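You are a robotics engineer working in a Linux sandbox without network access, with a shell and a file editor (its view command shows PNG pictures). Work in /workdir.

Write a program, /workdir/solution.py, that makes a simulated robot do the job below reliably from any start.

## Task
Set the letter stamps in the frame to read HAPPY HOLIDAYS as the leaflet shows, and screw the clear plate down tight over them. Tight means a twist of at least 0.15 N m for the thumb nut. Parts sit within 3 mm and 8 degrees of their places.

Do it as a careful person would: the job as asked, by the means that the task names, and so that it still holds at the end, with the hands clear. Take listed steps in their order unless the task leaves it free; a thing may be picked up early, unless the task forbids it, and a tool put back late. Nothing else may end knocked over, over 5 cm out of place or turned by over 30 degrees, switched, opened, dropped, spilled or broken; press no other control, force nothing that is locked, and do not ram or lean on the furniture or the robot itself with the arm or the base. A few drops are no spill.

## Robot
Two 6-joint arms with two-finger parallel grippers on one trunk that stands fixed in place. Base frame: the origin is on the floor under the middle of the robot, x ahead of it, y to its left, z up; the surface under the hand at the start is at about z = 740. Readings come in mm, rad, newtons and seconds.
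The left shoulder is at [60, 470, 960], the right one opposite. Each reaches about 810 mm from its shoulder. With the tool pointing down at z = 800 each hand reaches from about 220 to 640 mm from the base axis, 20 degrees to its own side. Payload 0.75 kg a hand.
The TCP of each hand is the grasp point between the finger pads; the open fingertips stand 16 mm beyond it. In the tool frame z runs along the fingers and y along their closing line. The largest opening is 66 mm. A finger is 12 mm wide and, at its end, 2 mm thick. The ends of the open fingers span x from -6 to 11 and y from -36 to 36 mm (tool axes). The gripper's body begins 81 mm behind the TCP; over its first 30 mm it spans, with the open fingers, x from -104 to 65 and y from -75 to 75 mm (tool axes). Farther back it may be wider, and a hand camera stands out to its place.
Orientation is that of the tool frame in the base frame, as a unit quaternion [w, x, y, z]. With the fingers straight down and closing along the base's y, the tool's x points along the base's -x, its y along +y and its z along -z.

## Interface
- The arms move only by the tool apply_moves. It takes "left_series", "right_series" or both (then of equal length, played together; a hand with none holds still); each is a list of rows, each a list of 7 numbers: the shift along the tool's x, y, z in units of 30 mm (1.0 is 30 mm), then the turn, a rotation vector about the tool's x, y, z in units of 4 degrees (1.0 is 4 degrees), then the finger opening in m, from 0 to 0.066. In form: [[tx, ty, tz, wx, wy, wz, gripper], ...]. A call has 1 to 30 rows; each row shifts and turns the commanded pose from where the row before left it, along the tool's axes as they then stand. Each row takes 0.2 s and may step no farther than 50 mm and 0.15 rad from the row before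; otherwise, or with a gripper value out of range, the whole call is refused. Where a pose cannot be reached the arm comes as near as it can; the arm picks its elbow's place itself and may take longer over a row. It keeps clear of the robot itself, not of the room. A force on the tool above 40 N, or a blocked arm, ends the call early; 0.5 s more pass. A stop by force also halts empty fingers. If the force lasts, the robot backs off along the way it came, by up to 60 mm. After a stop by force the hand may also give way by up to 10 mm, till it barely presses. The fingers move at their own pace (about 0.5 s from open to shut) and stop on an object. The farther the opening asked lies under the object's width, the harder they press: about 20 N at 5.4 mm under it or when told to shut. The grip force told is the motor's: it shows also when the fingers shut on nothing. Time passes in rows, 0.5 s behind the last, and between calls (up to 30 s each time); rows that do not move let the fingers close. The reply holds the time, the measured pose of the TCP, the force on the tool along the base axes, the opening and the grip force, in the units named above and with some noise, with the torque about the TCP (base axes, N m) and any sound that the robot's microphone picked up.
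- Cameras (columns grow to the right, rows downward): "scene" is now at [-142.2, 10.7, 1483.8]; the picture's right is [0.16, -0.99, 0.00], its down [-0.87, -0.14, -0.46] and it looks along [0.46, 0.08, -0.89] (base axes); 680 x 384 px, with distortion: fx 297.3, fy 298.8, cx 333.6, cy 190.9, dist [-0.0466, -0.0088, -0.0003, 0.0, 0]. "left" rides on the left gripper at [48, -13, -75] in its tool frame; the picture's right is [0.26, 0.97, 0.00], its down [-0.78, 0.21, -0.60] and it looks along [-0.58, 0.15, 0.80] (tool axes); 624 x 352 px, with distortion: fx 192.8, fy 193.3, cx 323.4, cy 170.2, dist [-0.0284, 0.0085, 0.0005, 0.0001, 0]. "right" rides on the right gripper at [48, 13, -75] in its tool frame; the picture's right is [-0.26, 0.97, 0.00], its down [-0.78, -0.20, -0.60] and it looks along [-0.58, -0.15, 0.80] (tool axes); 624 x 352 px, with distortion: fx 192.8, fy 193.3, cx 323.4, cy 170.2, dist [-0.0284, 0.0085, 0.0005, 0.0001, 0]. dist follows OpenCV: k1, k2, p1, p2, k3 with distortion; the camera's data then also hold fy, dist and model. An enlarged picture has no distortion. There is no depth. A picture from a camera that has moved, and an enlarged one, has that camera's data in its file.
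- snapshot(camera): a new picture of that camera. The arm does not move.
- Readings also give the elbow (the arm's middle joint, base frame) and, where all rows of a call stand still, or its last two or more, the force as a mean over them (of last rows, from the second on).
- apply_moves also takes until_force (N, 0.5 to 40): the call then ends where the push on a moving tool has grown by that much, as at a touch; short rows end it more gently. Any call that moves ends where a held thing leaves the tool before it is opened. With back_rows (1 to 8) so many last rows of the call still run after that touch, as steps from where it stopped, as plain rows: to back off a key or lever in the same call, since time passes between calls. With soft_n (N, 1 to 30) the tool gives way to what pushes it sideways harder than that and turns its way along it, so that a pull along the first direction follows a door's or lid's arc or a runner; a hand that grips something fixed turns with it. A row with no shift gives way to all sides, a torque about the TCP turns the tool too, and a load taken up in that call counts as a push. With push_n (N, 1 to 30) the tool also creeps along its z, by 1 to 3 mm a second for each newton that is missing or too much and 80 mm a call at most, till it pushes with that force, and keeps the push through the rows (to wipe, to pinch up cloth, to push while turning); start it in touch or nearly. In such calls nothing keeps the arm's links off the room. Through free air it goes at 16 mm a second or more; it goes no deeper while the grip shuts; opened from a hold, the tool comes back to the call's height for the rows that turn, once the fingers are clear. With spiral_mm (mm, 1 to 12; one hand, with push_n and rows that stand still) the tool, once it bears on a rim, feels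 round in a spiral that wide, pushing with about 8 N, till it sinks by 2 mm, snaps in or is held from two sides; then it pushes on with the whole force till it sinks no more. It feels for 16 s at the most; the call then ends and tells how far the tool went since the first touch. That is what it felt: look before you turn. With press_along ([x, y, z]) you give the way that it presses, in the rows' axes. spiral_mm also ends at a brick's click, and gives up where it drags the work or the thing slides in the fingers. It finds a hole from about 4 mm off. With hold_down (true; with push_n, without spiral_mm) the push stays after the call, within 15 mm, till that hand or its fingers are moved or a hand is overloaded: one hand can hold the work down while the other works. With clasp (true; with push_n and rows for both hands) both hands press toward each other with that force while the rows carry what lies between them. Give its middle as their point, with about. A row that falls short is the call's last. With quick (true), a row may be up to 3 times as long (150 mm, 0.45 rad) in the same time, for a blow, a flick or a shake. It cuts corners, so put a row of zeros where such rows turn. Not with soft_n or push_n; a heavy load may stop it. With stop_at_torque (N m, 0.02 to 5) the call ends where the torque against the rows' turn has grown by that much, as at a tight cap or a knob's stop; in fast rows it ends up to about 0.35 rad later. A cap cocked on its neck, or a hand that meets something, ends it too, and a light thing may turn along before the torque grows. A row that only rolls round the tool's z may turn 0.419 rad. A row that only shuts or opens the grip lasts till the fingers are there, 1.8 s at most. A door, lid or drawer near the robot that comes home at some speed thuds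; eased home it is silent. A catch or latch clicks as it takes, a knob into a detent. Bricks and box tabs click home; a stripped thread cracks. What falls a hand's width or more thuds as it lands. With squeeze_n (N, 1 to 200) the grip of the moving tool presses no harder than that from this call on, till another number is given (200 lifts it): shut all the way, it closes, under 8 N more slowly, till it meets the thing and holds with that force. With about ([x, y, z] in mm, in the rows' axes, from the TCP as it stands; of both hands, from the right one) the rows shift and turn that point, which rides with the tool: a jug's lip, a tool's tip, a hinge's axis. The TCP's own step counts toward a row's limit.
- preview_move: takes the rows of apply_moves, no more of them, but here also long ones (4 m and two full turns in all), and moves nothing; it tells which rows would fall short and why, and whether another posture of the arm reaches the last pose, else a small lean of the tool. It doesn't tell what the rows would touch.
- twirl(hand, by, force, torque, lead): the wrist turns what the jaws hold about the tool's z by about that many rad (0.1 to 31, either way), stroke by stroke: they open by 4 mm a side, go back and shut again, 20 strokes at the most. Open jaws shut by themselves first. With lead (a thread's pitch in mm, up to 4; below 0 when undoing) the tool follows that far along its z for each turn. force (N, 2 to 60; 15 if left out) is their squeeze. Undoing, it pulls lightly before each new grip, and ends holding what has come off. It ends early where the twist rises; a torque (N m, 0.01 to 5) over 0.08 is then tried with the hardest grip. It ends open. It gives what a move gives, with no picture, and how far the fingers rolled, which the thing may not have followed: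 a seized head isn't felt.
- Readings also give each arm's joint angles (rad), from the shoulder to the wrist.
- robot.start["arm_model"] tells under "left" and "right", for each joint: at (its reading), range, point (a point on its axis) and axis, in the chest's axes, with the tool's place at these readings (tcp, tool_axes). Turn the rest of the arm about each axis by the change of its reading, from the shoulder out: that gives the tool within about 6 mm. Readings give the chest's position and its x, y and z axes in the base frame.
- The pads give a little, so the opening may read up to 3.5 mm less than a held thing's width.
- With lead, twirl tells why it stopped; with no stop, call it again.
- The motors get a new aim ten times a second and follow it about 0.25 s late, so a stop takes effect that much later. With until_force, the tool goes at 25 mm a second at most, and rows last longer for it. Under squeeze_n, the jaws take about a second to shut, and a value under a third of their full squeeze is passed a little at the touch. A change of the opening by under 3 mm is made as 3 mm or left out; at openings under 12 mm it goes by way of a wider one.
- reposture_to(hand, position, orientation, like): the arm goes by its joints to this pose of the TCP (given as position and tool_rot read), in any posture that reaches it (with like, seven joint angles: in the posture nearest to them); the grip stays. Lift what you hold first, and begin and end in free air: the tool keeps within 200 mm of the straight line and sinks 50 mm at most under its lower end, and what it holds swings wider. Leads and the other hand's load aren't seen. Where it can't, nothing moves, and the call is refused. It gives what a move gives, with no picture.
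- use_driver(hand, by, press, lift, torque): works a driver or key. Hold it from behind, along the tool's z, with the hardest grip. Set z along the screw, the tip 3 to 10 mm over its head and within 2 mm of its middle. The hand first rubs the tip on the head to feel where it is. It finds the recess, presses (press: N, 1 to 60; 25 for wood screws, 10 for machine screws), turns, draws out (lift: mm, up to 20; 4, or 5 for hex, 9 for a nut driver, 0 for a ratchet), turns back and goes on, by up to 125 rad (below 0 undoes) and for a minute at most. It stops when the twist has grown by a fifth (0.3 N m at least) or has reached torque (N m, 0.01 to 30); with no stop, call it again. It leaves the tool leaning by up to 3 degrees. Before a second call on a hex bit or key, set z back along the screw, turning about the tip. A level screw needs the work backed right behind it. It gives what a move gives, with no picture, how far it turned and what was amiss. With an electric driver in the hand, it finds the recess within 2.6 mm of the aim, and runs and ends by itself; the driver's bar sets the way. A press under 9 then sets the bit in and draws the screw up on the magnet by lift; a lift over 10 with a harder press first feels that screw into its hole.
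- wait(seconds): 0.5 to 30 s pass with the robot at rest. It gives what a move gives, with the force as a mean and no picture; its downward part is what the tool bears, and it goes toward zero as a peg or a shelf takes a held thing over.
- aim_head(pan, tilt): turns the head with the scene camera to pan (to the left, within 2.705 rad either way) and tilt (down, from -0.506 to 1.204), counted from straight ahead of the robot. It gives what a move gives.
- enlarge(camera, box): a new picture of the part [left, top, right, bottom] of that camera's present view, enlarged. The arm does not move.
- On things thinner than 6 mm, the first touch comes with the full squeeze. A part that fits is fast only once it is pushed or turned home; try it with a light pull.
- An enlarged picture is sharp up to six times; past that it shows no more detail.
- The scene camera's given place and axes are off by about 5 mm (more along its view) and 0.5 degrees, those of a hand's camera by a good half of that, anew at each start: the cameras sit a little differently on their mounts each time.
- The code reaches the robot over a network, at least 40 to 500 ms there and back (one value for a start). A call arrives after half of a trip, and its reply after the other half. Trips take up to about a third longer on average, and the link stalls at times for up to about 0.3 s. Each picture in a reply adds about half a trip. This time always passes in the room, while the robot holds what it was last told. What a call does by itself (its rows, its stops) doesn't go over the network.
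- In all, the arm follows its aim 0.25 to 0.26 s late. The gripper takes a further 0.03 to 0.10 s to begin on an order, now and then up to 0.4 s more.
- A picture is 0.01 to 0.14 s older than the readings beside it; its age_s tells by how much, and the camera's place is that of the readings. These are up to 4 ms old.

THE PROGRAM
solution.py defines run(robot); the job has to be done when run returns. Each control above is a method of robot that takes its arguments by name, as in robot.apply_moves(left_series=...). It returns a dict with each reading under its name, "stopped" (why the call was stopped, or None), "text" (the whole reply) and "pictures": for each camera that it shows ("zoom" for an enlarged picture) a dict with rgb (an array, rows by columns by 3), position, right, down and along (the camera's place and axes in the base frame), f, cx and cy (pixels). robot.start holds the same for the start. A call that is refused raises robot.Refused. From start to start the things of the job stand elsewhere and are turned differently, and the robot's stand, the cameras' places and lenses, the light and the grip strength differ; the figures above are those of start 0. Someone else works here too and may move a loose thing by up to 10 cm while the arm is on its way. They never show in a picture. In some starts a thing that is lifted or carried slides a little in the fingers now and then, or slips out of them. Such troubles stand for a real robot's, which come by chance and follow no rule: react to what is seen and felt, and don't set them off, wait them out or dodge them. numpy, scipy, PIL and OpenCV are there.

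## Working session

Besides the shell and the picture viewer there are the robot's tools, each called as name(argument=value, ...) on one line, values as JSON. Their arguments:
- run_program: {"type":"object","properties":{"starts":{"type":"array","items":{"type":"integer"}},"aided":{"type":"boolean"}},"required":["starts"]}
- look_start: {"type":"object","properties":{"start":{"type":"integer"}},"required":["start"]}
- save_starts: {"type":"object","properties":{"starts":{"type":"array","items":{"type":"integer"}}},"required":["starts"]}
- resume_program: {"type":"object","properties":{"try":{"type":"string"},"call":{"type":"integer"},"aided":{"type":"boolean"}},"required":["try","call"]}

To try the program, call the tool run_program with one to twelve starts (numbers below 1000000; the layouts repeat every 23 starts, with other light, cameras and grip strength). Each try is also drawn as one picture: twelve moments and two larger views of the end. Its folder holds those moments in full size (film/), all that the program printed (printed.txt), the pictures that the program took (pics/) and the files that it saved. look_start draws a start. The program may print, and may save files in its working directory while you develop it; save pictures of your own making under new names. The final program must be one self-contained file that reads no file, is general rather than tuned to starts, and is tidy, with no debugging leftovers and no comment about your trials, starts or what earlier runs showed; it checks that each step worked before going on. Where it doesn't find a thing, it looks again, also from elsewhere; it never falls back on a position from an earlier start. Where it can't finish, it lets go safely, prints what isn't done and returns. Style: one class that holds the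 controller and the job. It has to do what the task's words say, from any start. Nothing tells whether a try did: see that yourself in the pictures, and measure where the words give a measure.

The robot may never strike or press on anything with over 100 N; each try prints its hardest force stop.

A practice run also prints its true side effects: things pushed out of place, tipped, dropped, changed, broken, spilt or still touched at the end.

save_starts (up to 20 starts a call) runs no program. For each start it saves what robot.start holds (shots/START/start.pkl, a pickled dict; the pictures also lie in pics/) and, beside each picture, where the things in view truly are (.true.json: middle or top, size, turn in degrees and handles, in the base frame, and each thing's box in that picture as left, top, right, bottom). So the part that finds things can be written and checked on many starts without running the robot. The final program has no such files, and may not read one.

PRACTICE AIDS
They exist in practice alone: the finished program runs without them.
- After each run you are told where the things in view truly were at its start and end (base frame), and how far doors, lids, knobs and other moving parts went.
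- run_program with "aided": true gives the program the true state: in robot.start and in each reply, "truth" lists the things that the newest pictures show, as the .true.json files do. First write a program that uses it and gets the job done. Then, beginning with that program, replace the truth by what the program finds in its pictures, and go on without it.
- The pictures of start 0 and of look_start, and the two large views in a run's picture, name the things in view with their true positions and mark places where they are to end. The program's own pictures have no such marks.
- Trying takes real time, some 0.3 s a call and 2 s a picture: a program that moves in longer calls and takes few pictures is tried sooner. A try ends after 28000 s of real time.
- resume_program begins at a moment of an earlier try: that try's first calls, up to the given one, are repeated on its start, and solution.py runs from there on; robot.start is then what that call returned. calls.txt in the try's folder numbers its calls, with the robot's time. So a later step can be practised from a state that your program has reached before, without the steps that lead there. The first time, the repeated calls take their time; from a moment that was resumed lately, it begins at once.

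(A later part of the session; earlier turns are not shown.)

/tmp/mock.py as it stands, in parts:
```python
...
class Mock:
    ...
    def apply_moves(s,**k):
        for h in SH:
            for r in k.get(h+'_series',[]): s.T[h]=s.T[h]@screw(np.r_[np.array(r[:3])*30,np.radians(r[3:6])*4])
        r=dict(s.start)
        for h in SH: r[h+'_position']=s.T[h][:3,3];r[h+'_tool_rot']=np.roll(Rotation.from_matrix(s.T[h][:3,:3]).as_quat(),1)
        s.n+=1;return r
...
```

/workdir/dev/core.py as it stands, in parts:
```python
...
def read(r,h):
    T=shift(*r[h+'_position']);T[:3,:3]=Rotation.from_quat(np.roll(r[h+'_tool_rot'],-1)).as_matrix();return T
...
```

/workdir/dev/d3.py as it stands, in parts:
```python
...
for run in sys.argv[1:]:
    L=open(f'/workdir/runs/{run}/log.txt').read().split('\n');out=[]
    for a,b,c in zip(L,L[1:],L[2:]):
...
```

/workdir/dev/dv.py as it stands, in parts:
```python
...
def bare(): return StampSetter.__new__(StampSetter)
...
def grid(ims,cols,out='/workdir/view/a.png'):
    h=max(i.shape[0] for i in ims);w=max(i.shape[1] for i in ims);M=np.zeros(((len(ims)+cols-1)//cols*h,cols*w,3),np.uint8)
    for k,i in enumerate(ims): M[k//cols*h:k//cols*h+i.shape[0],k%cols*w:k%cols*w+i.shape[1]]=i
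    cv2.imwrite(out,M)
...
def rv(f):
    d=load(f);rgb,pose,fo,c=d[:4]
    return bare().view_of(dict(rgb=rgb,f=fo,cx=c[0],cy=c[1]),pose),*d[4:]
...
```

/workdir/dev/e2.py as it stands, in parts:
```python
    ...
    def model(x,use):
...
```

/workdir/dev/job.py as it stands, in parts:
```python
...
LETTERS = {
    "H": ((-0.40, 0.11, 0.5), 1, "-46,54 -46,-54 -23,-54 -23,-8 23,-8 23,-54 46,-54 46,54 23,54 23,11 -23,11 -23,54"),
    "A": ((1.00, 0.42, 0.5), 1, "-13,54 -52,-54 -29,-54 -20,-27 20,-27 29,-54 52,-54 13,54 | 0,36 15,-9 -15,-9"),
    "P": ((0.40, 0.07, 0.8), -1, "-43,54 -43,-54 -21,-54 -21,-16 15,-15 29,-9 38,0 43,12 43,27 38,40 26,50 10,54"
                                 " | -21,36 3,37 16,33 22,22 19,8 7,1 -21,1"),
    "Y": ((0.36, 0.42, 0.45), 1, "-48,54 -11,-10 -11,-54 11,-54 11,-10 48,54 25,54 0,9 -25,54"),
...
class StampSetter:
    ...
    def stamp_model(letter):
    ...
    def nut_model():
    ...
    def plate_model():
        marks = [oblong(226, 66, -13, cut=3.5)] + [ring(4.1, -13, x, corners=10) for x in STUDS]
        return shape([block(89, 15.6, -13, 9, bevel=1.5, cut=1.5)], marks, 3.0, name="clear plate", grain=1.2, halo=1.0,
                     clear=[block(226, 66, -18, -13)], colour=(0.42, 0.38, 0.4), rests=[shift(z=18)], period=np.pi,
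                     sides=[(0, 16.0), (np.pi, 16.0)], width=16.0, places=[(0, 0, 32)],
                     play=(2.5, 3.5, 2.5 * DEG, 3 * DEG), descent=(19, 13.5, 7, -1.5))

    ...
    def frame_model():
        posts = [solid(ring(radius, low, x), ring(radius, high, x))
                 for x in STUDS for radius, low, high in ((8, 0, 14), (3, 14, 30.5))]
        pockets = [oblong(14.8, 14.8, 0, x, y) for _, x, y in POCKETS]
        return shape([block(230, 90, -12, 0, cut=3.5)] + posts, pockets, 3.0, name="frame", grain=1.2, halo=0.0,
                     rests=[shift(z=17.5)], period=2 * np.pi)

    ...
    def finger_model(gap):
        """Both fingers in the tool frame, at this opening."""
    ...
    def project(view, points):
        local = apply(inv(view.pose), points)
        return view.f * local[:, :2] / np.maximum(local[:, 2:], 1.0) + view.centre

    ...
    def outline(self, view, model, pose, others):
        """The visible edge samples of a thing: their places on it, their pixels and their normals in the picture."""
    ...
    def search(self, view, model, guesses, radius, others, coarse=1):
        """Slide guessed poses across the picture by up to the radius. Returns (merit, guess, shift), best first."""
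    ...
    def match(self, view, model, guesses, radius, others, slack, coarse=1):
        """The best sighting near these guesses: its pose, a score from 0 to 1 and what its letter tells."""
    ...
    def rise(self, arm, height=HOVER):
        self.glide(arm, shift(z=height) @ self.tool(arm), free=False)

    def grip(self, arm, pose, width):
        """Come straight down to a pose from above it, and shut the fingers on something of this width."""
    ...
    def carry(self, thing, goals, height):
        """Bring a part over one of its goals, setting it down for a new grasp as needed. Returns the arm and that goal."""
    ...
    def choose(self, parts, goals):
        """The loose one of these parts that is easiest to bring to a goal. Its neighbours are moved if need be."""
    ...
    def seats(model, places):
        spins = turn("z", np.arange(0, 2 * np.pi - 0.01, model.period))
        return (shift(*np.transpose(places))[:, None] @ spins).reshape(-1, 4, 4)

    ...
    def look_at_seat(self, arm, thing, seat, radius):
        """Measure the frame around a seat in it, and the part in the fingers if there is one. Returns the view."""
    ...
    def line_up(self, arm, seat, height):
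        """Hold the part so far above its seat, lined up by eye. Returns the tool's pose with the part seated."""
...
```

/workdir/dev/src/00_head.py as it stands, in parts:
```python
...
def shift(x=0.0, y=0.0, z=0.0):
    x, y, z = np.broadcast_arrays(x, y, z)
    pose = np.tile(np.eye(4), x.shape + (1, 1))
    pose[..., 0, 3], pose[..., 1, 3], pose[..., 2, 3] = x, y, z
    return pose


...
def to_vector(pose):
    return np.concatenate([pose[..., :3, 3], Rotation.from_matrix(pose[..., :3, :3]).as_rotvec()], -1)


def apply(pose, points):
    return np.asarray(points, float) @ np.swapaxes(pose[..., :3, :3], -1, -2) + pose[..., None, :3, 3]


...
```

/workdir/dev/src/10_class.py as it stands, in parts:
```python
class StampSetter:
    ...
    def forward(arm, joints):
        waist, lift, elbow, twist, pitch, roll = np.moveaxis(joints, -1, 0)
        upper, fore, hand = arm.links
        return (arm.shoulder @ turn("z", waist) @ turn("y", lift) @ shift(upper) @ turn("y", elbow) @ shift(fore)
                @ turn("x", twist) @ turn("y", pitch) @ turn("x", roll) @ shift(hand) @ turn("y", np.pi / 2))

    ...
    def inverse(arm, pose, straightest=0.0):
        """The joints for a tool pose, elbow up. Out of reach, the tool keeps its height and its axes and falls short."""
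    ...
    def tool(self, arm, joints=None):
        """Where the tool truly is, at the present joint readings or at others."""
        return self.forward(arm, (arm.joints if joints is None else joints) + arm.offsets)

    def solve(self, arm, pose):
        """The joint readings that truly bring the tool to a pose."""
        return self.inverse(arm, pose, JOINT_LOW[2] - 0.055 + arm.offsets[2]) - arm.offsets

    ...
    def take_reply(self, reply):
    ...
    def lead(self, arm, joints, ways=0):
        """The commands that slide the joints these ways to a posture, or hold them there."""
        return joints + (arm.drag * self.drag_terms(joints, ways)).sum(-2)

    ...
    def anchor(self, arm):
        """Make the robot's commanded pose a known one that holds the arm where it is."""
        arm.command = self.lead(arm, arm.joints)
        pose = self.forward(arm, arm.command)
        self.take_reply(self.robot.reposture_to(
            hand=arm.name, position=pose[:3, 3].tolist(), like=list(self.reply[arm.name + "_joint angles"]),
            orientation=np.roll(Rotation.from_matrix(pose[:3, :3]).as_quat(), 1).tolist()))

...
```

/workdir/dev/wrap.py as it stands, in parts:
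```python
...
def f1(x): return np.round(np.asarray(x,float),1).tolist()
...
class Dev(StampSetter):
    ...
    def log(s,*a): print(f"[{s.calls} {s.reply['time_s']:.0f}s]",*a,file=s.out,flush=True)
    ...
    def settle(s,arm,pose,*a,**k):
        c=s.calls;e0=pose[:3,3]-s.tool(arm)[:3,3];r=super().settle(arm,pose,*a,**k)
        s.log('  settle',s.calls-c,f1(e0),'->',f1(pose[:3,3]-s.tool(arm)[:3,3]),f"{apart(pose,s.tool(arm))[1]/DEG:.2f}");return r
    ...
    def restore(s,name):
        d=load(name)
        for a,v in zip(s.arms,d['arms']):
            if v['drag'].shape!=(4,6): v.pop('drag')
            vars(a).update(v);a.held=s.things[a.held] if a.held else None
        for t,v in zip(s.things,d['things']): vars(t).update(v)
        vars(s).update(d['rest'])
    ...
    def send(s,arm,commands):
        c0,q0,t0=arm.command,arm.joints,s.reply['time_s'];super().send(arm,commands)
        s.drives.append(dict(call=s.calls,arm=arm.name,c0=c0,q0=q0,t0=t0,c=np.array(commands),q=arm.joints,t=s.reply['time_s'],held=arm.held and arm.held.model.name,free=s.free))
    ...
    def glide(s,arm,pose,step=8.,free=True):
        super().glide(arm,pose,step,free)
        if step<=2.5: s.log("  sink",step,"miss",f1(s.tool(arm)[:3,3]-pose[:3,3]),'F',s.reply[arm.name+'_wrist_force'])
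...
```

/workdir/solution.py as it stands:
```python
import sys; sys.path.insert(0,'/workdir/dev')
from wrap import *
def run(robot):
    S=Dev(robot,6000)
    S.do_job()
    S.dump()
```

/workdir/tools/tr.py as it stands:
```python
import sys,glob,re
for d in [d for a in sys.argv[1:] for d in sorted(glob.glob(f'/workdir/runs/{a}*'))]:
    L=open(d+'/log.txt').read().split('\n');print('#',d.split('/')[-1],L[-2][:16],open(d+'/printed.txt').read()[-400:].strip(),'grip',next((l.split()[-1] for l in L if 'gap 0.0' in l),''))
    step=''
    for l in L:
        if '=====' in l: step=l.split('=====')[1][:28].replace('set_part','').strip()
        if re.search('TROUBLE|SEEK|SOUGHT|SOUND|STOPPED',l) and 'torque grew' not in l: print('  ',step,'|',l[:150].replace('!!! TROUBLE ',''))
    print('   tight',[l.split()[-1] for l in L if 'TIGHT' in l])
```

```bash
cd /workdir; python3 tools/tr.py 026_start | cut -c1-150 | awk '{k=$0; gsub(/\[[0-9]+ [0-9]+s\]/,"",k); if(k==p){n++} else {if(n)print "      x"n+1; n=0; print}; p=k}'
```

```text
# 026_start10 [711 1252s]  SEA Done. Twist on the nuts: 0.24 N m, 0.24 N m grip 20.8
   stamp Y (52.5, -20 | [424 745s] it does not go down
   tight ['0.24', '0.24']
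# 026_start11 [736 1460s]  SEA Done. Twist on the nuts: 0.23 N m, 0.26 N m grip 29.5
   stamp P (21.0, 20. | [201 436s] it does not go down
   stamp L (-31.5, -2 | [309 643s] it does not go down
   screw_on (100.0, 0, 32) | [577 1162s] it is not where it was
   screw_on (100.0, 0, 32) | [603 1216s] the fingers have missed it
   screw_on (100.0, 0, 32) | [614 1232s] the fingers are held up
   tight ['0.23', '0.26']
# 026_start2 [751 1382s]  SEA Done. Twist on the nuts: 0.23 N m, 0.23 N m grip 29.1
   stamp P (0.0, 20.0 | [168 345s] it does not go down
   stamp P (21.0, 20. | [204 399s] it does not go down
   stamp O (-52.5, -2 | [299 556s] it does not go down
      x2
   stamp L (-31.5, -2 | [341 623s] it does not go down
   stamp I (-10.5, -2 | [376 676s] it does not go down
   stamp D (10.5, -20 | [413 738s] it does not go down
   stamp S (73.5, -20 | [491 882s] it does not go down
   clear plate (0, 0, | [535 951s] it does not go down
   tight ['0.23', '0.23']
# 026_start3 [697 1286s]  SEA Done. Twist on the nuts: 0.23 N m, 0.24 N m grip 33.2
   clear plate (0, 0, | [443 835s] it does not go down
      x4
   tight ['0.23', '0.24']
# 026_start4 [132 343s] !!! T Stopped, as no grasp leads to its place. Not done: stamp H, stamp A, stamp P, stamp P, stamp Y, stamp H, stamp O, stamp 
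   haul_frame 12 | [102 223s] it is not where it was
   haul_frame 12 | [116 258s] no grasp leads to its place
      x9
   tight []
# 026_start5 [291 599s] !!! T Stopped, as no grasp leads to its place. Not done: stamp O, stamp L, stamp I, stamp D, stamp A, stamp Y, stamp S, clear 
   stamp O (-52.5, -2 | [261 467s] it is not where it was
   stamp O (-52.5, -2 | [275 501s] no grasp leads to its place
      x9
   tight []
# 026_start6 [717 1383s] !!!  Stopped, as the fingers are held up. Not done: stamp A, stamp Y, stamp S, clear plate, thumb nut, thumb nut. grip 33.1
   stamp P (21.0, 20. | [218 504s] it is not where it was
   stamp Y (42.0, 20. | [295 668s] it does not go down
   stamp O (-52.5, -2 | [362 793s] it does not go down
      x4
   stamp D (10.5, -20 | [495 1026s] the fingers are held up
      x3
   stamp D (10.5, -20 | [538 1099s] it does not go down
      x4
   stamp A (31.5, -20 | [627 1242s] the fingers are held up
      x10
   tight []
# 026_start7 [866 1608s]  SEA Done. Twist on the nuts: 0.24 N m, 0.24 N m grip 30.1
   haul_frame 12 | [87 202s] it is not where it was
   stamp L (-31.5, -2 | [347 676s] it does not go down
      x8
   tight ['0.24', '0.24']
# 026_start8 [692 1336s]   ga Stopped, as it does not go down. Not done: stamp S, clear plate, thumb nut, thumb nut. grip 32.7
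   haul_frame 12 | [68 177s] it is not where it was
   stamp P (21.0, 20. | [211 478s] no grasp leads to its place
   stamp Y (52.5, -20 | [442 921s] the fingers are held up
   stamp S (73.5, -20 | [483 989s] it does not go down
      x10
   tight []
# 026_start9 [755 1443s]  SEA Done. Twist on the nuts: 0.27 N m, 0.23 N m grip 33.4
   stamp P (0.0, 20.0 | [144 308s] it does not go down
      x2
   stamp P (21.0, 20. | [184 374s] it does not go down
      x7
   stamp D (10.5, -20 | [425 802s] it does not go down
   tight ['0.27', '0.23']
```

```bash
cd /workdir; python3 - <<'E'
import re,numpy as np,glob
np.set_printoptions(precision=1,suppress=True,linewidth=200)
for f in sorted(glob.glob('runs/026_start*/log.txt')):
    cur=[];L=open(f).read().split('\n');out=[]
    for l in L:
        m=re.search(r'plan (stamp \w|clear plate|thumb nut) (left|right) lean (\S+) (True|False) \[([\d.-]+), ([\d.-]+).*\[(.*)\]',l)
        if m: name,arm,lean,final=m[1],m[2],m[3],m[4]=='True';p=np.array([float(m[5]),float(m[6])]);cur=[];q=m[7]
        m=re.search(r'settle (\d) .*-> \[(.*)\] (.*)',l)
        if m: st=(m[1],np.array(eval(m[2])),m[3])
        if ' sink ' in l and final:
            v=[float(x) for x in re.findall(r'-?\d+\.\d+',l.split('miss')[1])];d=p-[60,470 if arm=='left' else -470];r=np.linalg.norm(d);d/=r
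            cur.append(np.array([d@v[:2],d[0]*v[1]-d[1]*v[0],v[2]]))
        if 'not go down' in l: print(f.split('/')[1][9:],l.split()[0],name[-5:],arm[0],lean,'r%.0f'%r,'st',st[0],np.array([-d@st[1][:2],-(d[0]*st[1][1]-d[1]*st[1][0]),-st[1][2]]),st[2],'|',*cur)
E
```

```text
10 [424 amp Y l 1 r552 st 5 [ 0.7  0.2 -1.4] 1.29 | [ 1.7 -0.1  4.2] [ 3.4  0.3 10.4]
11 [201 amp P l 1 r540 st 3 [ 1.3 -0.  -0.9] 1.27 | [0.6 0.  3.4] [ 2.3  0.4 10.2]
11 [309 amp L l -1 r475 st 2 [ 0.6  0.1 -0.7] 0.94 | [ 1.6 -0.3  3. ] [ 2.1 -0.1  9.6]
2 [168 amp P l -1 r526 st 1 [-0.7  0.2  0.8] 0.39 | [-1.5  0.5  0.1] [-0.3 -0.   5.8] [ 0.4 -0.5 13.6]
2 [204 amp P l 30 r545 st 1 [-0.4 -0.4  0.2] 0.38 | [-0.3  0.2 -1.1] [ 0.4 -0.1  5.3] [ 2.9 -1.6 13.5]
2 [299 amp O l 40 r464 st 5 [ 0.2  0.6 -1.2] 0.49 | [ 0.2  0.8 -0.2] [-0.   1.   5.6] [0.2 0.4 8. ]
2 [309 amp O l 41 r464 st 2 [ 0.3  0.2 -1. ] 0.51 | [-0.3 -0.1  0.6] [0.3 0.9 6.4]
2 [341 amp L l -2 r479 st 2 [0.1 0.4 0.6] 0.23 | [0.3 0.8 2.3] [2.2 0.7 8.7]
2 [376 amp I l 0 r496 st 2 [0.1 0.5 0.8] 0.36 | [1.2 0.8 2.5] [2.4 0.7 9. ]
2 [413 amp D l -25 r512 st 2 [ 0.1  0.2 -0.3] 0.52 | [0.7 0.6 2.1] [ 2.6 -0.1  8.1]
2 [491 amp S l 1 r562 st 1 [ 0.2 -0.2 -0.2] 0.39 | [-0.2  0.5  3.4] [1.9 0.4 9.4]
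2 [535 plate r -10 r589 st 5 [ 1.1 -0.7  4.4] 0.25 | [ 2.7 -1.   9.7]
3 [443 plate r -10 r588 st 1 [ 0.1 -0.3 -0.2] 0.41 | [ 2.4 -0.7  4.7] [ 3.3 -0.3  8.2]
3 [456 plate r -10 r589 st 5 [ 1.3  0.2 -0.5] 0.93 | [1.2 0.1 1.4] [2.5 0.3 7.8]
3 [468 plate r -10 r589 st 5 [ 0.2  1.3 -2.3] 1.12 | [ 1.3 -0.7  1.3] [ 1.7 -0.9  7.8]
3 [478 plate r -11 r589 st 3 [0.4 0.2 0.2] 1.15 | [1.6 0.4 1.3] [ 3.6 -0.   7.7]
6 [295 amp Y l 41 r460 st 5 [-0.5 -0.4 -2.6] 1.66 | [-0.  -0.6 -0.5] [ 2.1 -0.6  6.7]
6 [362 amp O l -1 r561 st 3 [ 0.4 -0.3 -0.6] 0.58 | [-0.3 -1.  -0.5] [ 0.3 -0.1  5.4] [ 2.  -0.9 13.4]
6 [372 amp O l -1 r562 st 2 [-0.2 -0.6 -0.7] 1.03 | [1.1 0.1 0.6] [1.2 0.1 6.8]
6 [385 amp O l -5 r562 st 4 [0.1 0.1 0.3] 0.51 | [0.7 0.2 0.6] [1.  0.3 6.6]
6 [395 amp O l -5 r562 st 1 [-0.3  0.1 -0.8] 0.47 | [ 1.6 -0.2  1.6] [1.9 0.2 7.5]
6 [538 amp D l -3 r512 st 5 [ 2.5 -1.7  1.8] 0.55 | [ 1.8 -1.8  2.6] [ 3.9 -1.8  8.2]
6 [578 amp D l 2 r512 st 5 [ 1.  -0.6 -2.9] 1.31 | [ 1.5 -0.8  1.3] [ 3.5 -0.5  7.3]
6 [589 amp D l 1 r513 st 4 [ 0.5 -0.8 -1.5] 1.10 | [ 1.2 -1.3  3.4] [ 5.1 -0.8  9.9]
6 [603 amp D l -1 r513 st 5 [-0.1 -0.5 -1.6] 0.81 | [ 2.  -0.8  3.5] [ 3.6 -0.8  8.8]
7 [347 amp L l -21 r470 st 2 [-0.  -0.2  0.5] 0.12 | [-0.8  0.1 -0.2] [ 0.4 -0.1  4. ] [ 3.1 -1.  12.2]
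7 [359 amp L l -21 r470 st 3 [-0.   0.9  0.5] 0.42 | [-0.1 -0.7  0.3] [ 1.2 -0.3  6.7]
7 [368 amp L l -21 r470 st 2 [0.2 0.1 0. ] 0.37 | [-0.3 -0.5  0.7] [2.  0.5 7.1]
7 [378 amp L l -20 r471 st 2 [-0.3 -0.5 -0.1] 0.45 | [ 0.3 -0.6  1.4] [ 0.6 -0.5  6.7]
7 [417 amp L l -23 r471 st 5 [ 1.4 -0.4  1.4] 1.50 | [-0.8 -0.5  0.6] [ 0.6 -0.8  3. ] [ 4.3 -2.3 11. ]
7 [429 amp L l -27 r471 st 5 [-0.7  0.8 -1.8] 4.86 | [-0.2 -0.3  1.4] [ 2.6 -1.7  7.7]
7 [440 amp L l -30 r471 st 3 [ 0.2 -0.2 -0.1] 0.43 | [1.  0.3 2.2] [ 3.1 -0.4  8.9]
7 [449 amp L l -29 r471 st 1 [-0.1  0.6 -0.3] 0.90 | [1.  0.1 2.8] [ 4.1 -0.4  9.3]
8 [483 amp S l -0 r468 st 1 [ 0.4 -0.  -0.1] 0.26 | [0.6 0.1 1.9] [1.5 0.5 8.2]
8 [500 amp S l 0 r471 st 5 [ 4.4  1.3 10.2] 1.08 | [ 5.7  0.9 15.5]
8 [518 amp S l 1 r474 st 5 [-0.2  3.4  0. ] 0.21 | [-0.   3.8  2.6] [0.7 3.7 8.9]
8 [535 amp S l -1 r476 st 5 [3.1 0.7 9.7] 1.00 | [ 5.   0.7 15. ]
8 [570 amp S l -11 r480 st 5 [ 5.2  0.3 10.6] 1.35 | [ 7.1 -0.2 15.8]
8 [587 amp S l -11 r481 st 5 [ 5.4 -0.2 10.6] 1.63 | [ 7.3 -0.5 15.8]
8 [604 amp S l -14 r481 st 5 [ 5.8 -1.4 11.2] 1.62 | [ 7.5 -1.6 16.5]
8 [635 amp S l -0 r477 st 5 [3.9 1.4 9.7] 1.11 | [ 5.2  1.1 15.1]
8 [668 amp S l -0 r479 st 5 [ 3.7  1.7 10.2] 1.26 | [ 5.2  1.6 15.3]
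8 [685 amp S l -2 r483 st 5 [4.9 1.3 9.9] 1.04 | [ 7.   0.7 15.1]
9 [144 amp P l -1 r507 st 2 [ 0.5 -0.1  0.2] 0.16 | [0.6 0.3 0.5] [0.5 0.7 5.9] [ 0.7  0.8 13.7]
9 [154 amp P l -0 r507 st 1 [ 0.1  0.1 -0.6] 0.34 | [ 0.7  0.3 -0.3] [0.5 0.5 5.8] [ 1.1  0.5 13.6]
9 [184 amp P l 1 r523 st 2 [0.4 0.1 1. ] 0.39 | [1.5 0.8 1.1] [0.9 0.8 6.5]
9 [196 amp P l 1 r523 st 4 [0.4 0.4 0.8] 0.47 | [0.9 1.1 0.8] [-0.1  1.1  5.8] [ 1.1  0.8 13.8]
9 [206 amp P l 1 r523 st 2 [0.  0.2 0.1] 0.26 | [1.9 0.1 2.5] [2.9 0.1 8.9]
9 [216 amp P l 4 r523 st 3 [ 0.3 -0.2 -0.9] 0.67 | [0.8 0.6 2.4] [1.5 0.8 9.1]
9 [241 amp P l 10 r523 st 2 [ 0.   0.6 -0.9] 0.60 | [0.3 0.6 1.5] [1.  1.1 7.9]
9 [250 amp P l 11 r523 st 1 [-0.6 -0.1 -0.1] 0.04 | [ 0.2 -0.  -0.1] [0.6 0.5 6.3] [ 1.9  0.7 12. ]
9 [260 amp P l 10 r523 st 1 [-0.2 -0.1 -0.2] 0.65 | [0.3 0.6 0.1] [0.5 0.9 6.3] [ 1.7  0.3 14.1]
9 [425 amp D l 0 r492 st 4 [-0.9  0.4 -0.5] 0.66 | [0.2 0.3 0.5] [0.6 1.2 6.6]
```

```bash
cd /workdir; cat > dev/lastlook.py <<'E'
from dv import *
import re
# usage: lastlook.py cols run:call ...   -> crop of the last look (stamp + frame) before that call
S=bare();ims=[]
models={f'stamp {k}':S.stamp_model(k) for k in LETTERS};models.update({'frame':S.frame_model(),'clear plate':S.plate_model(),'thumb nut':S.nut_model()})
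for a in sys.argv[2:]:
    run,call=a.split(':');L=[l for l in open(f'/workdir/runs/{run}/log.txt') if l[0]=='[' and int(l[1:].split()[0])<=int(call) and re.search(r'  m\d+ ',l)]
    last=L[-1].split()[0];L=[l for l in L if l.split()[0]==last];st=[l for l in L if ' frame ' not in l][0];fr=[l for l in L if ' frame ' in l][0]
    print(st[:100]);out=[]
    n1,n2=[re.search(r'  m(\d+)',l)[1] for l in(st,fr)]
    v,name,g,rad,sl,oth,*gaps=rv(f'/workdir/runs/{run}/ov/{n1}.pkl');fing=[Bag(model=S.finger_model(min(gaps)),pose=oth[-1][1])];v.fingers=fing
    r=S.match(v,models[name],g,rad,fing,sl)
    v2,_,g2,rad2,sl2,oth2,*_=rv(f'/workdir/runs/{run}/ov/{n2}.pkl');o=[Bag(model=models[n],pose=p) for n,p in oth2 if n in models]+fing
    f=S.match(v,models['frame'],g2,rad2,o,sl2)
    sc=3;im=cv2.resize((255*(v.rgb[...,::-1]/255.)**.6).astype(np.uint8),None,fx=sc,fy=sc,interpolation=cv2.INTER_CUBIC)
    for m,T,oo,col in((models[name],r.pose,fing,(0,0,255)),(models['frame'],f.pose,o,(255,255,0))):
        for u in S.outline(v,m,T,oo)[1]: cv2.circle(im,tuple(np.round(((u+.5)*sc-.5)*16).astype(int)),20,col,-1,cv2.LINE_AA,4)
    c=S.project(v,apply(r.pose,[0,0,-8]))[0]*sc;im=cv2.getRectSubPix(im,(520,520),(float(c[0]),float(c[1])));cv2.putText(im,a[9:],(4,16),0,.55,(0,255,255),2);ims.append(im)
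grid(ims,int(sys.argv[1]))
E
cd dev; python3 lastlook.py 3 026_start2:341 026_start2:491 026_start2:168 026_start9:144 026_start9:216 026_start7:359
```

```text
[337 615s]   m111 stamp L 0.62 [334.7, 75.8, 782.5] y-96.1 t0.1 d [0.1, -0.3, -0.9] 0.1 v [0.0, -12.
[487 874s]   m164 stamp S 0.74 [325.6, -23.0, 784.4] y-95.5 t0.3 d [0.0, -0.0, -0.1] 0.6 v [0.0, -8.
[164 336s]   m48 stamp P 0.81 [369.7, 42.3, 784.1] y-96.2 t0.5 d [-0.0, 0.1, 0.3] 0.5 v [0.0, -11.4,
[139 298s]   m50 stamp P 0.75 [357.0, 58.6, 780.3] y-98.6 t0.6 d [-0.0, 0.1, 0.1] 1.0 v [0.0, -11.4,
[211 412s]   m78 stamp P 0.70 [353.4, 37.7, 781.2] y-99.3 t1.6 d [-0.1, 0.4, 0.5] 1.9 v [0.0, -8.9, 
[354 685s]   m129 stamp L 0.80 [323.5, 79.1, 784.2] y-90.7 t0.3 d [0.0, 0.0, 0.1] 0.5 v [0.0, -10.1,
```

View /workdir/view/a.png

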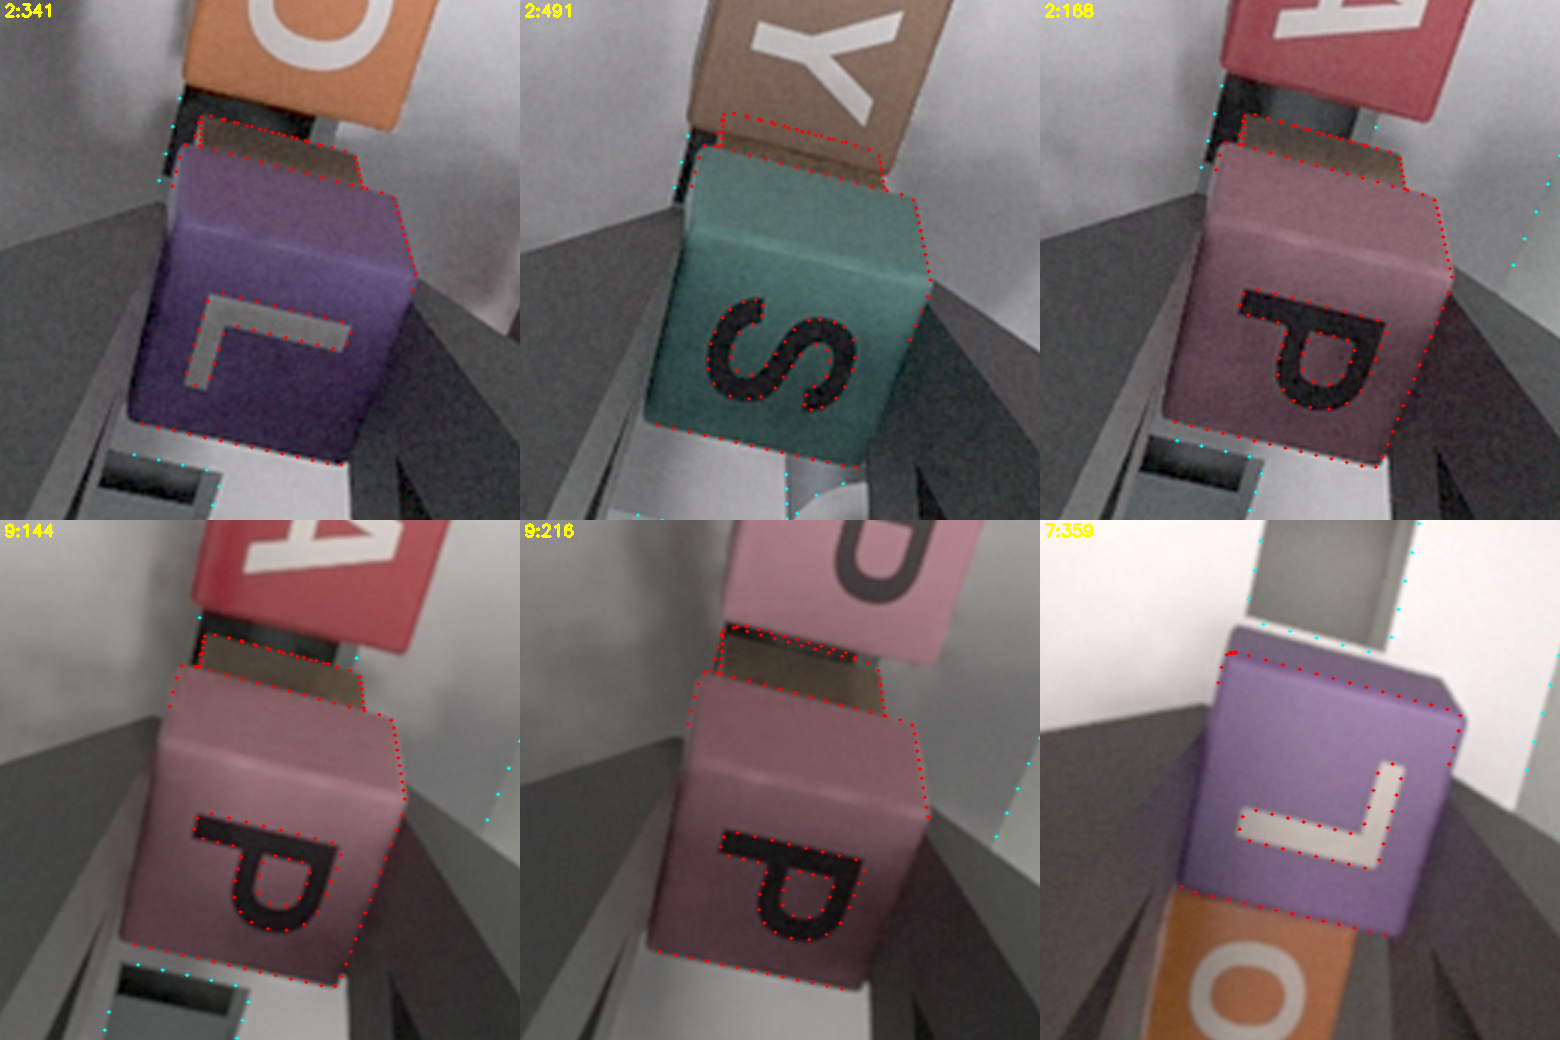

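```bash
cd /workdir; grep "=====" runs/026_start9/log.txt | head -8; cat > dev/x_insert.py <<'E'
import sys; sys.path.insert(0,'/workdir/dev')
from wrap import *
def run(robot):
    S=Dev(robot,2400);S.restore('/workdir/runs/026_start9/state125.pkl');rng=np.random.default_rng(0)
    parts=[s for s in S.stamps if s.model.name[-1]=='P'];place=(0.,20.,7);model=parts[0].model
    goals=S.frame.pose@S.seats(model,[place]);part=S.choose(parts,goals);arm,goal=S.carry(part,goals,36);seat=inv(S.frame.pose)@goal
    def rel():
        T=inv(S.frame.pose@seat)@S.tool(arm)@arm.grip;return np.round(apply(T,[0,0,-21])[0]+[0,0,21],1)
    def wiggle(seated,h,r,turns=2):
        q=S.solve(arm,shift(z=h)@seated);c=S.lead(arm,q,np.sign(q-arm.joints)*[0,1,0,0,0,0]);P=S.forward(arm,c)
        a=np.arange(6*turns)*np.pi/3
        S.send(arm,[*S.inverse(arm,shift(r*np.cos(a),r*np.sin(a))@P),c])
    def spiral(n,w):
        R=S.tool(arm)[:3,:3]
        S.take_reply(S.robot.apply_moves(**{arm.name+'_series':[[0]*6+[0.]]*3},push_n=n,spiral_mm=w,press_along=(R.T@[0,0,-1.]).tolist()))
        t=S.reply['text'];S.log(t);S.anchor(arm);return S.reply['stopped']
    k=0
    for mode in ['wig']*20+['spi']*14:
        try:
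            S.line_up(arm,seat,19);seated=S.frame.pose@seat@inv(arm.grip);g0=arm.grip;F0=S.frame.pose
            a=k*2.4;d=[1.0,1.6,2.2][k%3]*np.array([np.cos(a),np.sin(a)]);k+=1
            aim=shift(*S.frame.pose[:2,:2]@d)@seated
            S.settle(arm,shift(z=19)@aim,.6);o=[rel()]
            S.glide(arm,shift(z=8)@aim,2.5,free=False);o.append(rel());t=S.reply['time_s']
            if o[-1][2]>11.3:
                if mode=='wig':
                    for r in (2.5,4.5):
                        wiggle(aim,7,r);o.append(rel())
                        if o[-1][2]<10.5: break
                else: spiral(8,3);o.append(rel())
            S.look_at_seat(arm,part,seat,4)
            print(mode,np.round(d,1),*o,'seen',rel(),'grip',f1(to_vector(arm.grip@inv(g0))[3:]/DEG),f1((arm.grip-g0)[:3,3]),'fr',f1((S.frame.pose-F0)[:2,3]),'%.0fs'%(S.reply['time_s']-t))
            S.rise(arm,21-rel()[2])
        except RuntimeError as e:
            print('ERR',e)
            if not arm.held: break
            S.rise(arm,10);arm,goal=S.carry(part,S.frame.pose@S.seats(model,[place]),36)
E
cp dev/x_insert.py solution.py
```

```text
[0 0s] ===== prepare
[66 150s] ===== haul_frame 12
[87 206s] ===== set_part stamp H (-42.0, 20.0, 7)
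[107 242s] ===== set_part stamp A (-21.0, 20.0, 7)
[126 277s] ===== set_part stamp P (0.0, 20.0, 7)
[167 342s] ===== set_part stamp P (21.0, 20.0, 7)
[272 511s] ===== set_part stamp Y (42.0, 20.0, 7)
[297 565s] ===== set_part stamp H (-73.5, -20.0, 7)
```

```bash
cd /workdir; sed -i 's/state125/state126/' dev/x_insert.py; cp dev/x_insert.py solution.py; sed -n 126p runs/026_start9/calls.txt
```

```text
126 277.0 s enlarge
```

resume_program(try="026_start9", call=126)

```text
start 9: the program ran to its end; ended at 876 s after 385 calls; force stops 0; side effects: st p03 is still touched; picture: runs/027_start9/film.png
truly, at the start (base frame, mm): stamp frame middle [494.0, 119.0, 764.0], turned -109.0 degrees; red letter stamp middle [460.0, 565.0, 755.0], turned -85.0 degrees; red letter stamp middle [600.0, 404.0, 764.0], turned -90.0 degrees; blue letter stamp middle [600.0, 356.0, 764.0], turned -90.0 degrees; green letter stamp middle [617.0, 127.0, 755.0], turned -71.0 degrees; green letter stamp middle [358.0, 519.0, 755.0], turned 20.0 degrees; yellow letter stamp middle [550.0, 404.0, 764.0], turned -90.0 degrees; purple letter stamp middle [550.0, 356.0, 764.0], turned -90.0 degrees; orange letter stamp middle [685.0, 390.0, 755.0], turned -12.0 degrees; pink letter stamp middle [382.0, 367.0, 755.0], turned -173.0 degrees; pink letter stamp middle [500.0, 404.0, 764.0], turned -90.0 degrees; teal letter stamp middle [500.0, 356.0, 764.0], turned -90.0 degrees; brown letter stamp middle [606.0, 230.0, 755.0], turned 24.0 degrees; brown letter stamp middle [583.0, -321.0, 755.0], turned 64.0 degrees; clear keeper plate middle [576.0, -137.0, 774.0], turned -88.0 degrees; thumb nut middle [670.0, -157.0, 747.0], turned -163.0 degrees
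truly, at the end (base frame, mm): stamp frame middle [331.0, 59.0, 764.0], turned -98.0 degrees; red letter stamp middle [460.0, 565.0, 755.0], turned -85.0 degrees; red letter stamp middle [354.0, 77.0, 757.0], turned -97.0 degrees; blue letter stamp middle [599.0, 356.0, 764.0], turned -90.0 degrees; green letter stamp middle [617.0, 127.0, 755.0], turned -71.0 degrees; green letter stamp middle [356.0, 98.0, 757.0], turned -98.0 degrees; yellow letter stamp middle [549.0, 404.0, 764.0], turned -90.0 degrees; purple letter stamp middle [549.0, 356.0, 764.0], turned -90.0 degrees; orange letter stamp middle [685.0, 390.0, 755.0], turned -12.0 degrees; pink letter stamp middle [382.0, 367.0, 755.0], turned -173.0 degrees; pink letter stamp middle [351.0, 56.0, 780.0], turned -97.0 degrees; teal letter stamp middle [499.0, 356.0, 764.0], turned -90.0 degrees; brown letter stamp middle [606.0, 230.0, 755.0], turned 24.0 degrees; brown letter stamp middle [583.0, -321.0, 755.0], turned 64.0 degrees; clear keeper plate middle [576.0, -137.0, 774.0], turned -88.0 degrees; thumb nut middle [670.0, -157.0, 747.0], turned -163.0 degrees
 ] [ 1.6  1.5 19.1] [ 2.3  2.1 15.6] [ 3.7  2.4 15.9] [ 5.7  4.5 15.9] seen [ 6.9  4.2 15.9] grip [-0.9, 0.2, -2.2] [-0.2, 0.1, -0.1] fr [0.3, 0.2] 7s
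wig [-2.2  0.1] [-1.9  0.5 18.5] [-1.4  0.3  8.7] seen [9.1 1.9 1.6] grip [-1.5, -7.9, -1.6] [-6.0, 1.1, 7.8] fr [0.2, 0.2] 0s
wig [ 0.7 -0.7] [ 0.6 -0.7 18.8] [-0.9  0.1  7.9] seen [ 0.4 -0.8  7.7] grip [1.2, -0.5, -0.3] [-0.1, -0.2, -0.2] fr [-0.2, -0.1] 0s
wig [-0.1  1.6] [-0.5  1.7 18.9] [ 1.2  3.4 16. ] [ 2.9  5.  16.1] [ 3.8  5.6 16.2] seen [ 4.7  5.1 15.9] grip [-0.1, 0.6, -0.1] [-0.1, 0.0, -0.0] fr [0.5, 0.2] 7s
spi [-1.4 -1.7] [-1.3 -1.1 19.3] [-1.2 -0.4  8. ] seen [ 0.5 -0.7  7.3] grip [0.5, 0.2, -0.2] [-0.5, 0.0, 0.7] fr [-0.3, 0.2] 0s
spi [1.  0.1] [ 0.7 -0.2 18.1] [ 3.   2.1 15.9] [ 2.4  6.1 15.5] seen [ 3.6  5.8 16.1] grip [-0.5, 0.6, -0.4] [-0.1, 0.1, -0.4] fr [0.4, 0.3] 18s
spi [-1.3  0.9] [-1.4  0.5 20.3] [-1.1 -0.3  9. ] seen [-0.4 -0.7  9. ] grip [0.5, 0.3, 0.4] [-0.2, -0.0, 0.3] fr [0.2, -0.2] 0s
spi [ 0.5 -2.1] [ 0.3 -2.3 19. ] [ 2.4 -0.8 16.2] [ 3.7  2.7 16.1] seen [ 4.4  2.2 15.8] grip [0.1, 0.8, 0.1] [-0.2, 0.0, 0.0] fr [0.1, -0.3] 19s
spi [0.5 0.9] [ 0.3  0.7 19.4] [ 0.2  1.1 12.9] [0.4 1.4 0.3] seen [0.5 0.2 0.1] grip [0.1, 0.9, -0.1] [-0.2, 0.1, 0.2] fr [0.6, -1.0] 7s
spi [-1.5 -0.5] [-1.3 -0.8 19.1] [-0.9  0.1  9.6] seen [-1.9 -0.7 10.6] grip [-0.1, 1.8, -1.2] [1.0, -0.3, -1.4] fr [0.0, -0.2] 0s
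spi [ 2.  -0.9] [ 1.9 -0.8 18.9] [ 4.   0.7 15.9] [ 4.7  0.  16. ] seen [ 5.4 -0.1 16. ] grip [-0.3, 0.7, -0.3] [-0.1, -0.0, -0.1] fr [-0.1, -0.3] 18s
spi [-0.4  0.9] [-0.5  1.3 18.7] [ 1.5  1.7 15.9] [ 1.3  3.4 15.3] seen [ 1.3  3.4 15.9] grip [-0.7, 1.7, -0.5] [-0.1, 0.0, -0.6] fr [-0.0, 0.1] 18s
spi [-0.5 -1.5] [-0.4 -1.9 19.5] [-0.5  0.1  8.3] seen [ 0.3 -0.6  8. ] grip [0.8, 1.2, 0.5] [-0.2, -0.0, 0.3] fr [0.3, -0.1] 0s
spi [1.9 1. ] [ 2.5  0.8 19.3] [ 4.6  3.1 16.1] [ 6.3  5.  15.8] seen [ 7.1  4.9 16. ] grip [-0.2, 0.4, -0.5] [-0.2, 0.1, 0.1] fr [-0.1, -0.1] 19s
spi [-1.   0.3] [-0.8  0.9 19. ] [-1.   0.3  8.1] seen [ 2.9 -0.6  5.5] grip [2.4, -0.4, 1.4] [-2.2, 0.1, 3.0] fr [0.1, 0.2] 0s
spi [ 0.9 -1.3] [ 0.9 -1.5 18.7] [-0.6  0.1  8.2] seen [ 1.6 -0.5  7.5] grip [0.4, -0.5, -0.2] [-0.9, 0.0, 1.2] fr [-0.1, -0.1] 0s
spi [0.4 2.2] [ 0.   1.8 18.9] [ 0.3  1.2 13.5] [1.3 2.  1.5] seen [-1.6 -0.5  3. ] grip [0.4, 0.7, -1.7] [1.3, -0.4, -2.1] fr [1.3, -2.0] 5s
spi [-0.8 -0.6] [-0.9 -0.7 18.8] [-1.1  0.2  8.1] seen [ 3.7 -0.6  5.4] grip [1.8, -1.9, 0.3] [-2.4, 0.2, 3.1] fr [-0.1, 0.0] 0s
```

```bash
cd /workdir; head -19 runs/027_start9/printed.txt | cut -c1-200 | tr -s ' '; grep -A12 "spiral\|felt" runs/027_start9/log.txt | grep -i "spiral\|felt\|sank\|sink" | head -8 | cut -c1-400
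```

```text
wig [1. 0.] [ 1. 0.2 18.7] [ 3.5 2.7 15.8] [ 4.1 3.3 16.1] [ 5.5 4.4 16.2] seen [ 6.5 3.8 16.4] grip [0.6, -0.0, 0.1] [0.2, -0.1, -0.6] fr [0.4, 0.4] 7s
wig [-1.2 1.1] [-1. 0.9 19. ] [-1.2 0.3 6.1] seen [-1.6 -1.1 6.6] grip [1.6, 2.3, 0.4] [0.6, -0.3, -0.8] fr [-0.0, 0.0] 0s
wig [ 0.2 -2.2] [ 0.2 -2.1 18.5] [-1. -0.2 7.7] seen [ 0.3 -0.2 7.3] grip [-0.5, 1.0, -0.6] [-0.4, 0.1, 0.4] fr [-0.0, 0.1] 0s
wig [0.6 0.8] [ 0.8 0.7 19.1] [ 2.7 2.7 15.9] [ 4.3 4.2 16. ] [ 4.9 5.2 16.1] seen [ 6.1 4.5 16.2] grip [0.4, -0.0, 0.3] [0.1, -0.0, -0.3] fr [0.3, 0.2] 7s
wig [-1.6 -0.3] [-1.3 -0.2 18.4] [-1.3 0. 5.6] seen [-1. -0.9 5.7] grip [0.5, 1.8, 0.2] [0.1, -0.1, -0.1] fr [0.5, -0.1] 0s
wig [ 1.9 -1.2] [ 1.7 -0.9 18.8] [ 3.9 1.7 16.2] [ 4.7 2.8 16.4] [ 5.8 3.4 16.3] seen [ 6.7 3. 16.4] grip [0.3, -0.1, 0.1] [0.2, -0.1, -0.5] fr [-0.0, -0.1] 7s
wig [-0.3 1. ] [ 0.5 1.6 19.5] [-0.4 0.1 8.2] seen [0.2 0.4 7.8] grip [-0.6, 1.3, -0.4] [-0.4, 0.1, 0.5] fr [-0.4, -0.2] 0s
wig [-0.7 -1.4] [-1. -1.5 19.2] [-0.8 -0.2 7.5] seen [-1.8 -0.8 8.7] grip [-0.2, 3.3, -0.7] [0.9, -0.2, -1.2] fr [0.0, 0.1] 0s
wig [2.1 0.8] [ 2.7 0.5 19.2] [ 5.1 3.2 17.4] [ 5.8 4.2 17.2] [ 6.5 4.8 17.3] seen [ 7.9 4.2 15.8] grip [0.2, 1.3, -0.0] [-0.6, 0.2, 1.0] fr [0.5, 0.0] 7s
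wig [-0.9 0.4] [-0.6 0. 18.6] [-0.3 0.5 7.2] seen [-1.4 -1. 8.1] grip [1.6, 2.7, 0.3] [0.6, -0.3, -0.9] fr [0.3, -0.1] 0s
wig [ 0.7 -1.4] [ 0.6 -1.5 18.6] [ 2. 0.2 16.1] [ 3.2 1.6 16.2] [ 4.4 2.5 16.1] seen [ 5.5 1.7 16.8] grip [0.1, -0.2, -0.2] [0.4, -0.1, -0.8] fr [0.4, 0.3] 7s
wig [0.7 2.1] [ 0.9 2.2 18.7] [ 0.8 2.7 16.4] [ 1.4 3.7 16.1] [ 2. 4.4 16. ] seen [ 1.9 3.8 16.1] grip [-0.2, 2.3, 0.3] [0.2, -0.0, -0.4] fr [0.4, 0.0] 7s
wig [-0.9 -0.5] [-1.2 -0.6 19.3] [-1.2 0.1 7. ] seen [ 1.1 -1. 4.5] grip [2.3, 1.1, 0.8] [-1.5, -0.1, 2.3] fr [-0.4, 0.3] 0s
wig [ 1.6 -0.3] [ 1.1 -0.4 19.1] [ 4.1 2.1 17.5] [ 5. 3.3 17.6] [ 6.3 4.2 17.8] seen [ 7.4 3.9 15.6] grip [0.2, 2.5, -0.1] [-0.9, 0.2, 1.7] fr [0.4, 0.1] 7s
wig [-1.3 1.8] [-1.1 1.8 17.9] [-1.7 0.2 5.9] seen [-1.5 -1.2 5.7] grip [2.3, 1.7, 0.9] [0.0, -0.2, 0.4] fr [0.1, -0.1] 0s
wig [-0.1 -1. ] [-0.4 -0.7 18.2] [-1. 0.2 7.6] seen [ 0.7 -0.4 6.2] grip [0.2, 0.2, -0.5] [-0.9, 0.0, 1.1] fr [-0.0, -0.2] 0s
wig [1.2 1. ] [ 1.6 1.5 19.1] [ 2.3 2.1 15.6] [ 3.7 2.4 15.9] [ 5.7 4.5 15.9] seen [ 6.9 4.2 15.9] grip [-0.9, 0.2, -2.2] [-0.2, 0.1, -0.1] fr [0.3, 0.2] 7s
wig [-2.2 0.1] [-1.9 0.5 18.5] [-1.4 0.3 8.7] seen [9.1 1.9 1.6] grip [-1.5, -7.9, -1.6] [-6.0, 1.1, 7.8] fr [0.2, 0.2] 0s
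wig [ 0.7 -0.7] [ 0.6 -0.7 18.8] [-0.9 0.1 7.9] seen [ 0.4 -0.8 7.7] grip [1.2, -0.5, -0.3] [-0.1, -0.2, -0.2] fr [-0.2, -0.1] 0s
```

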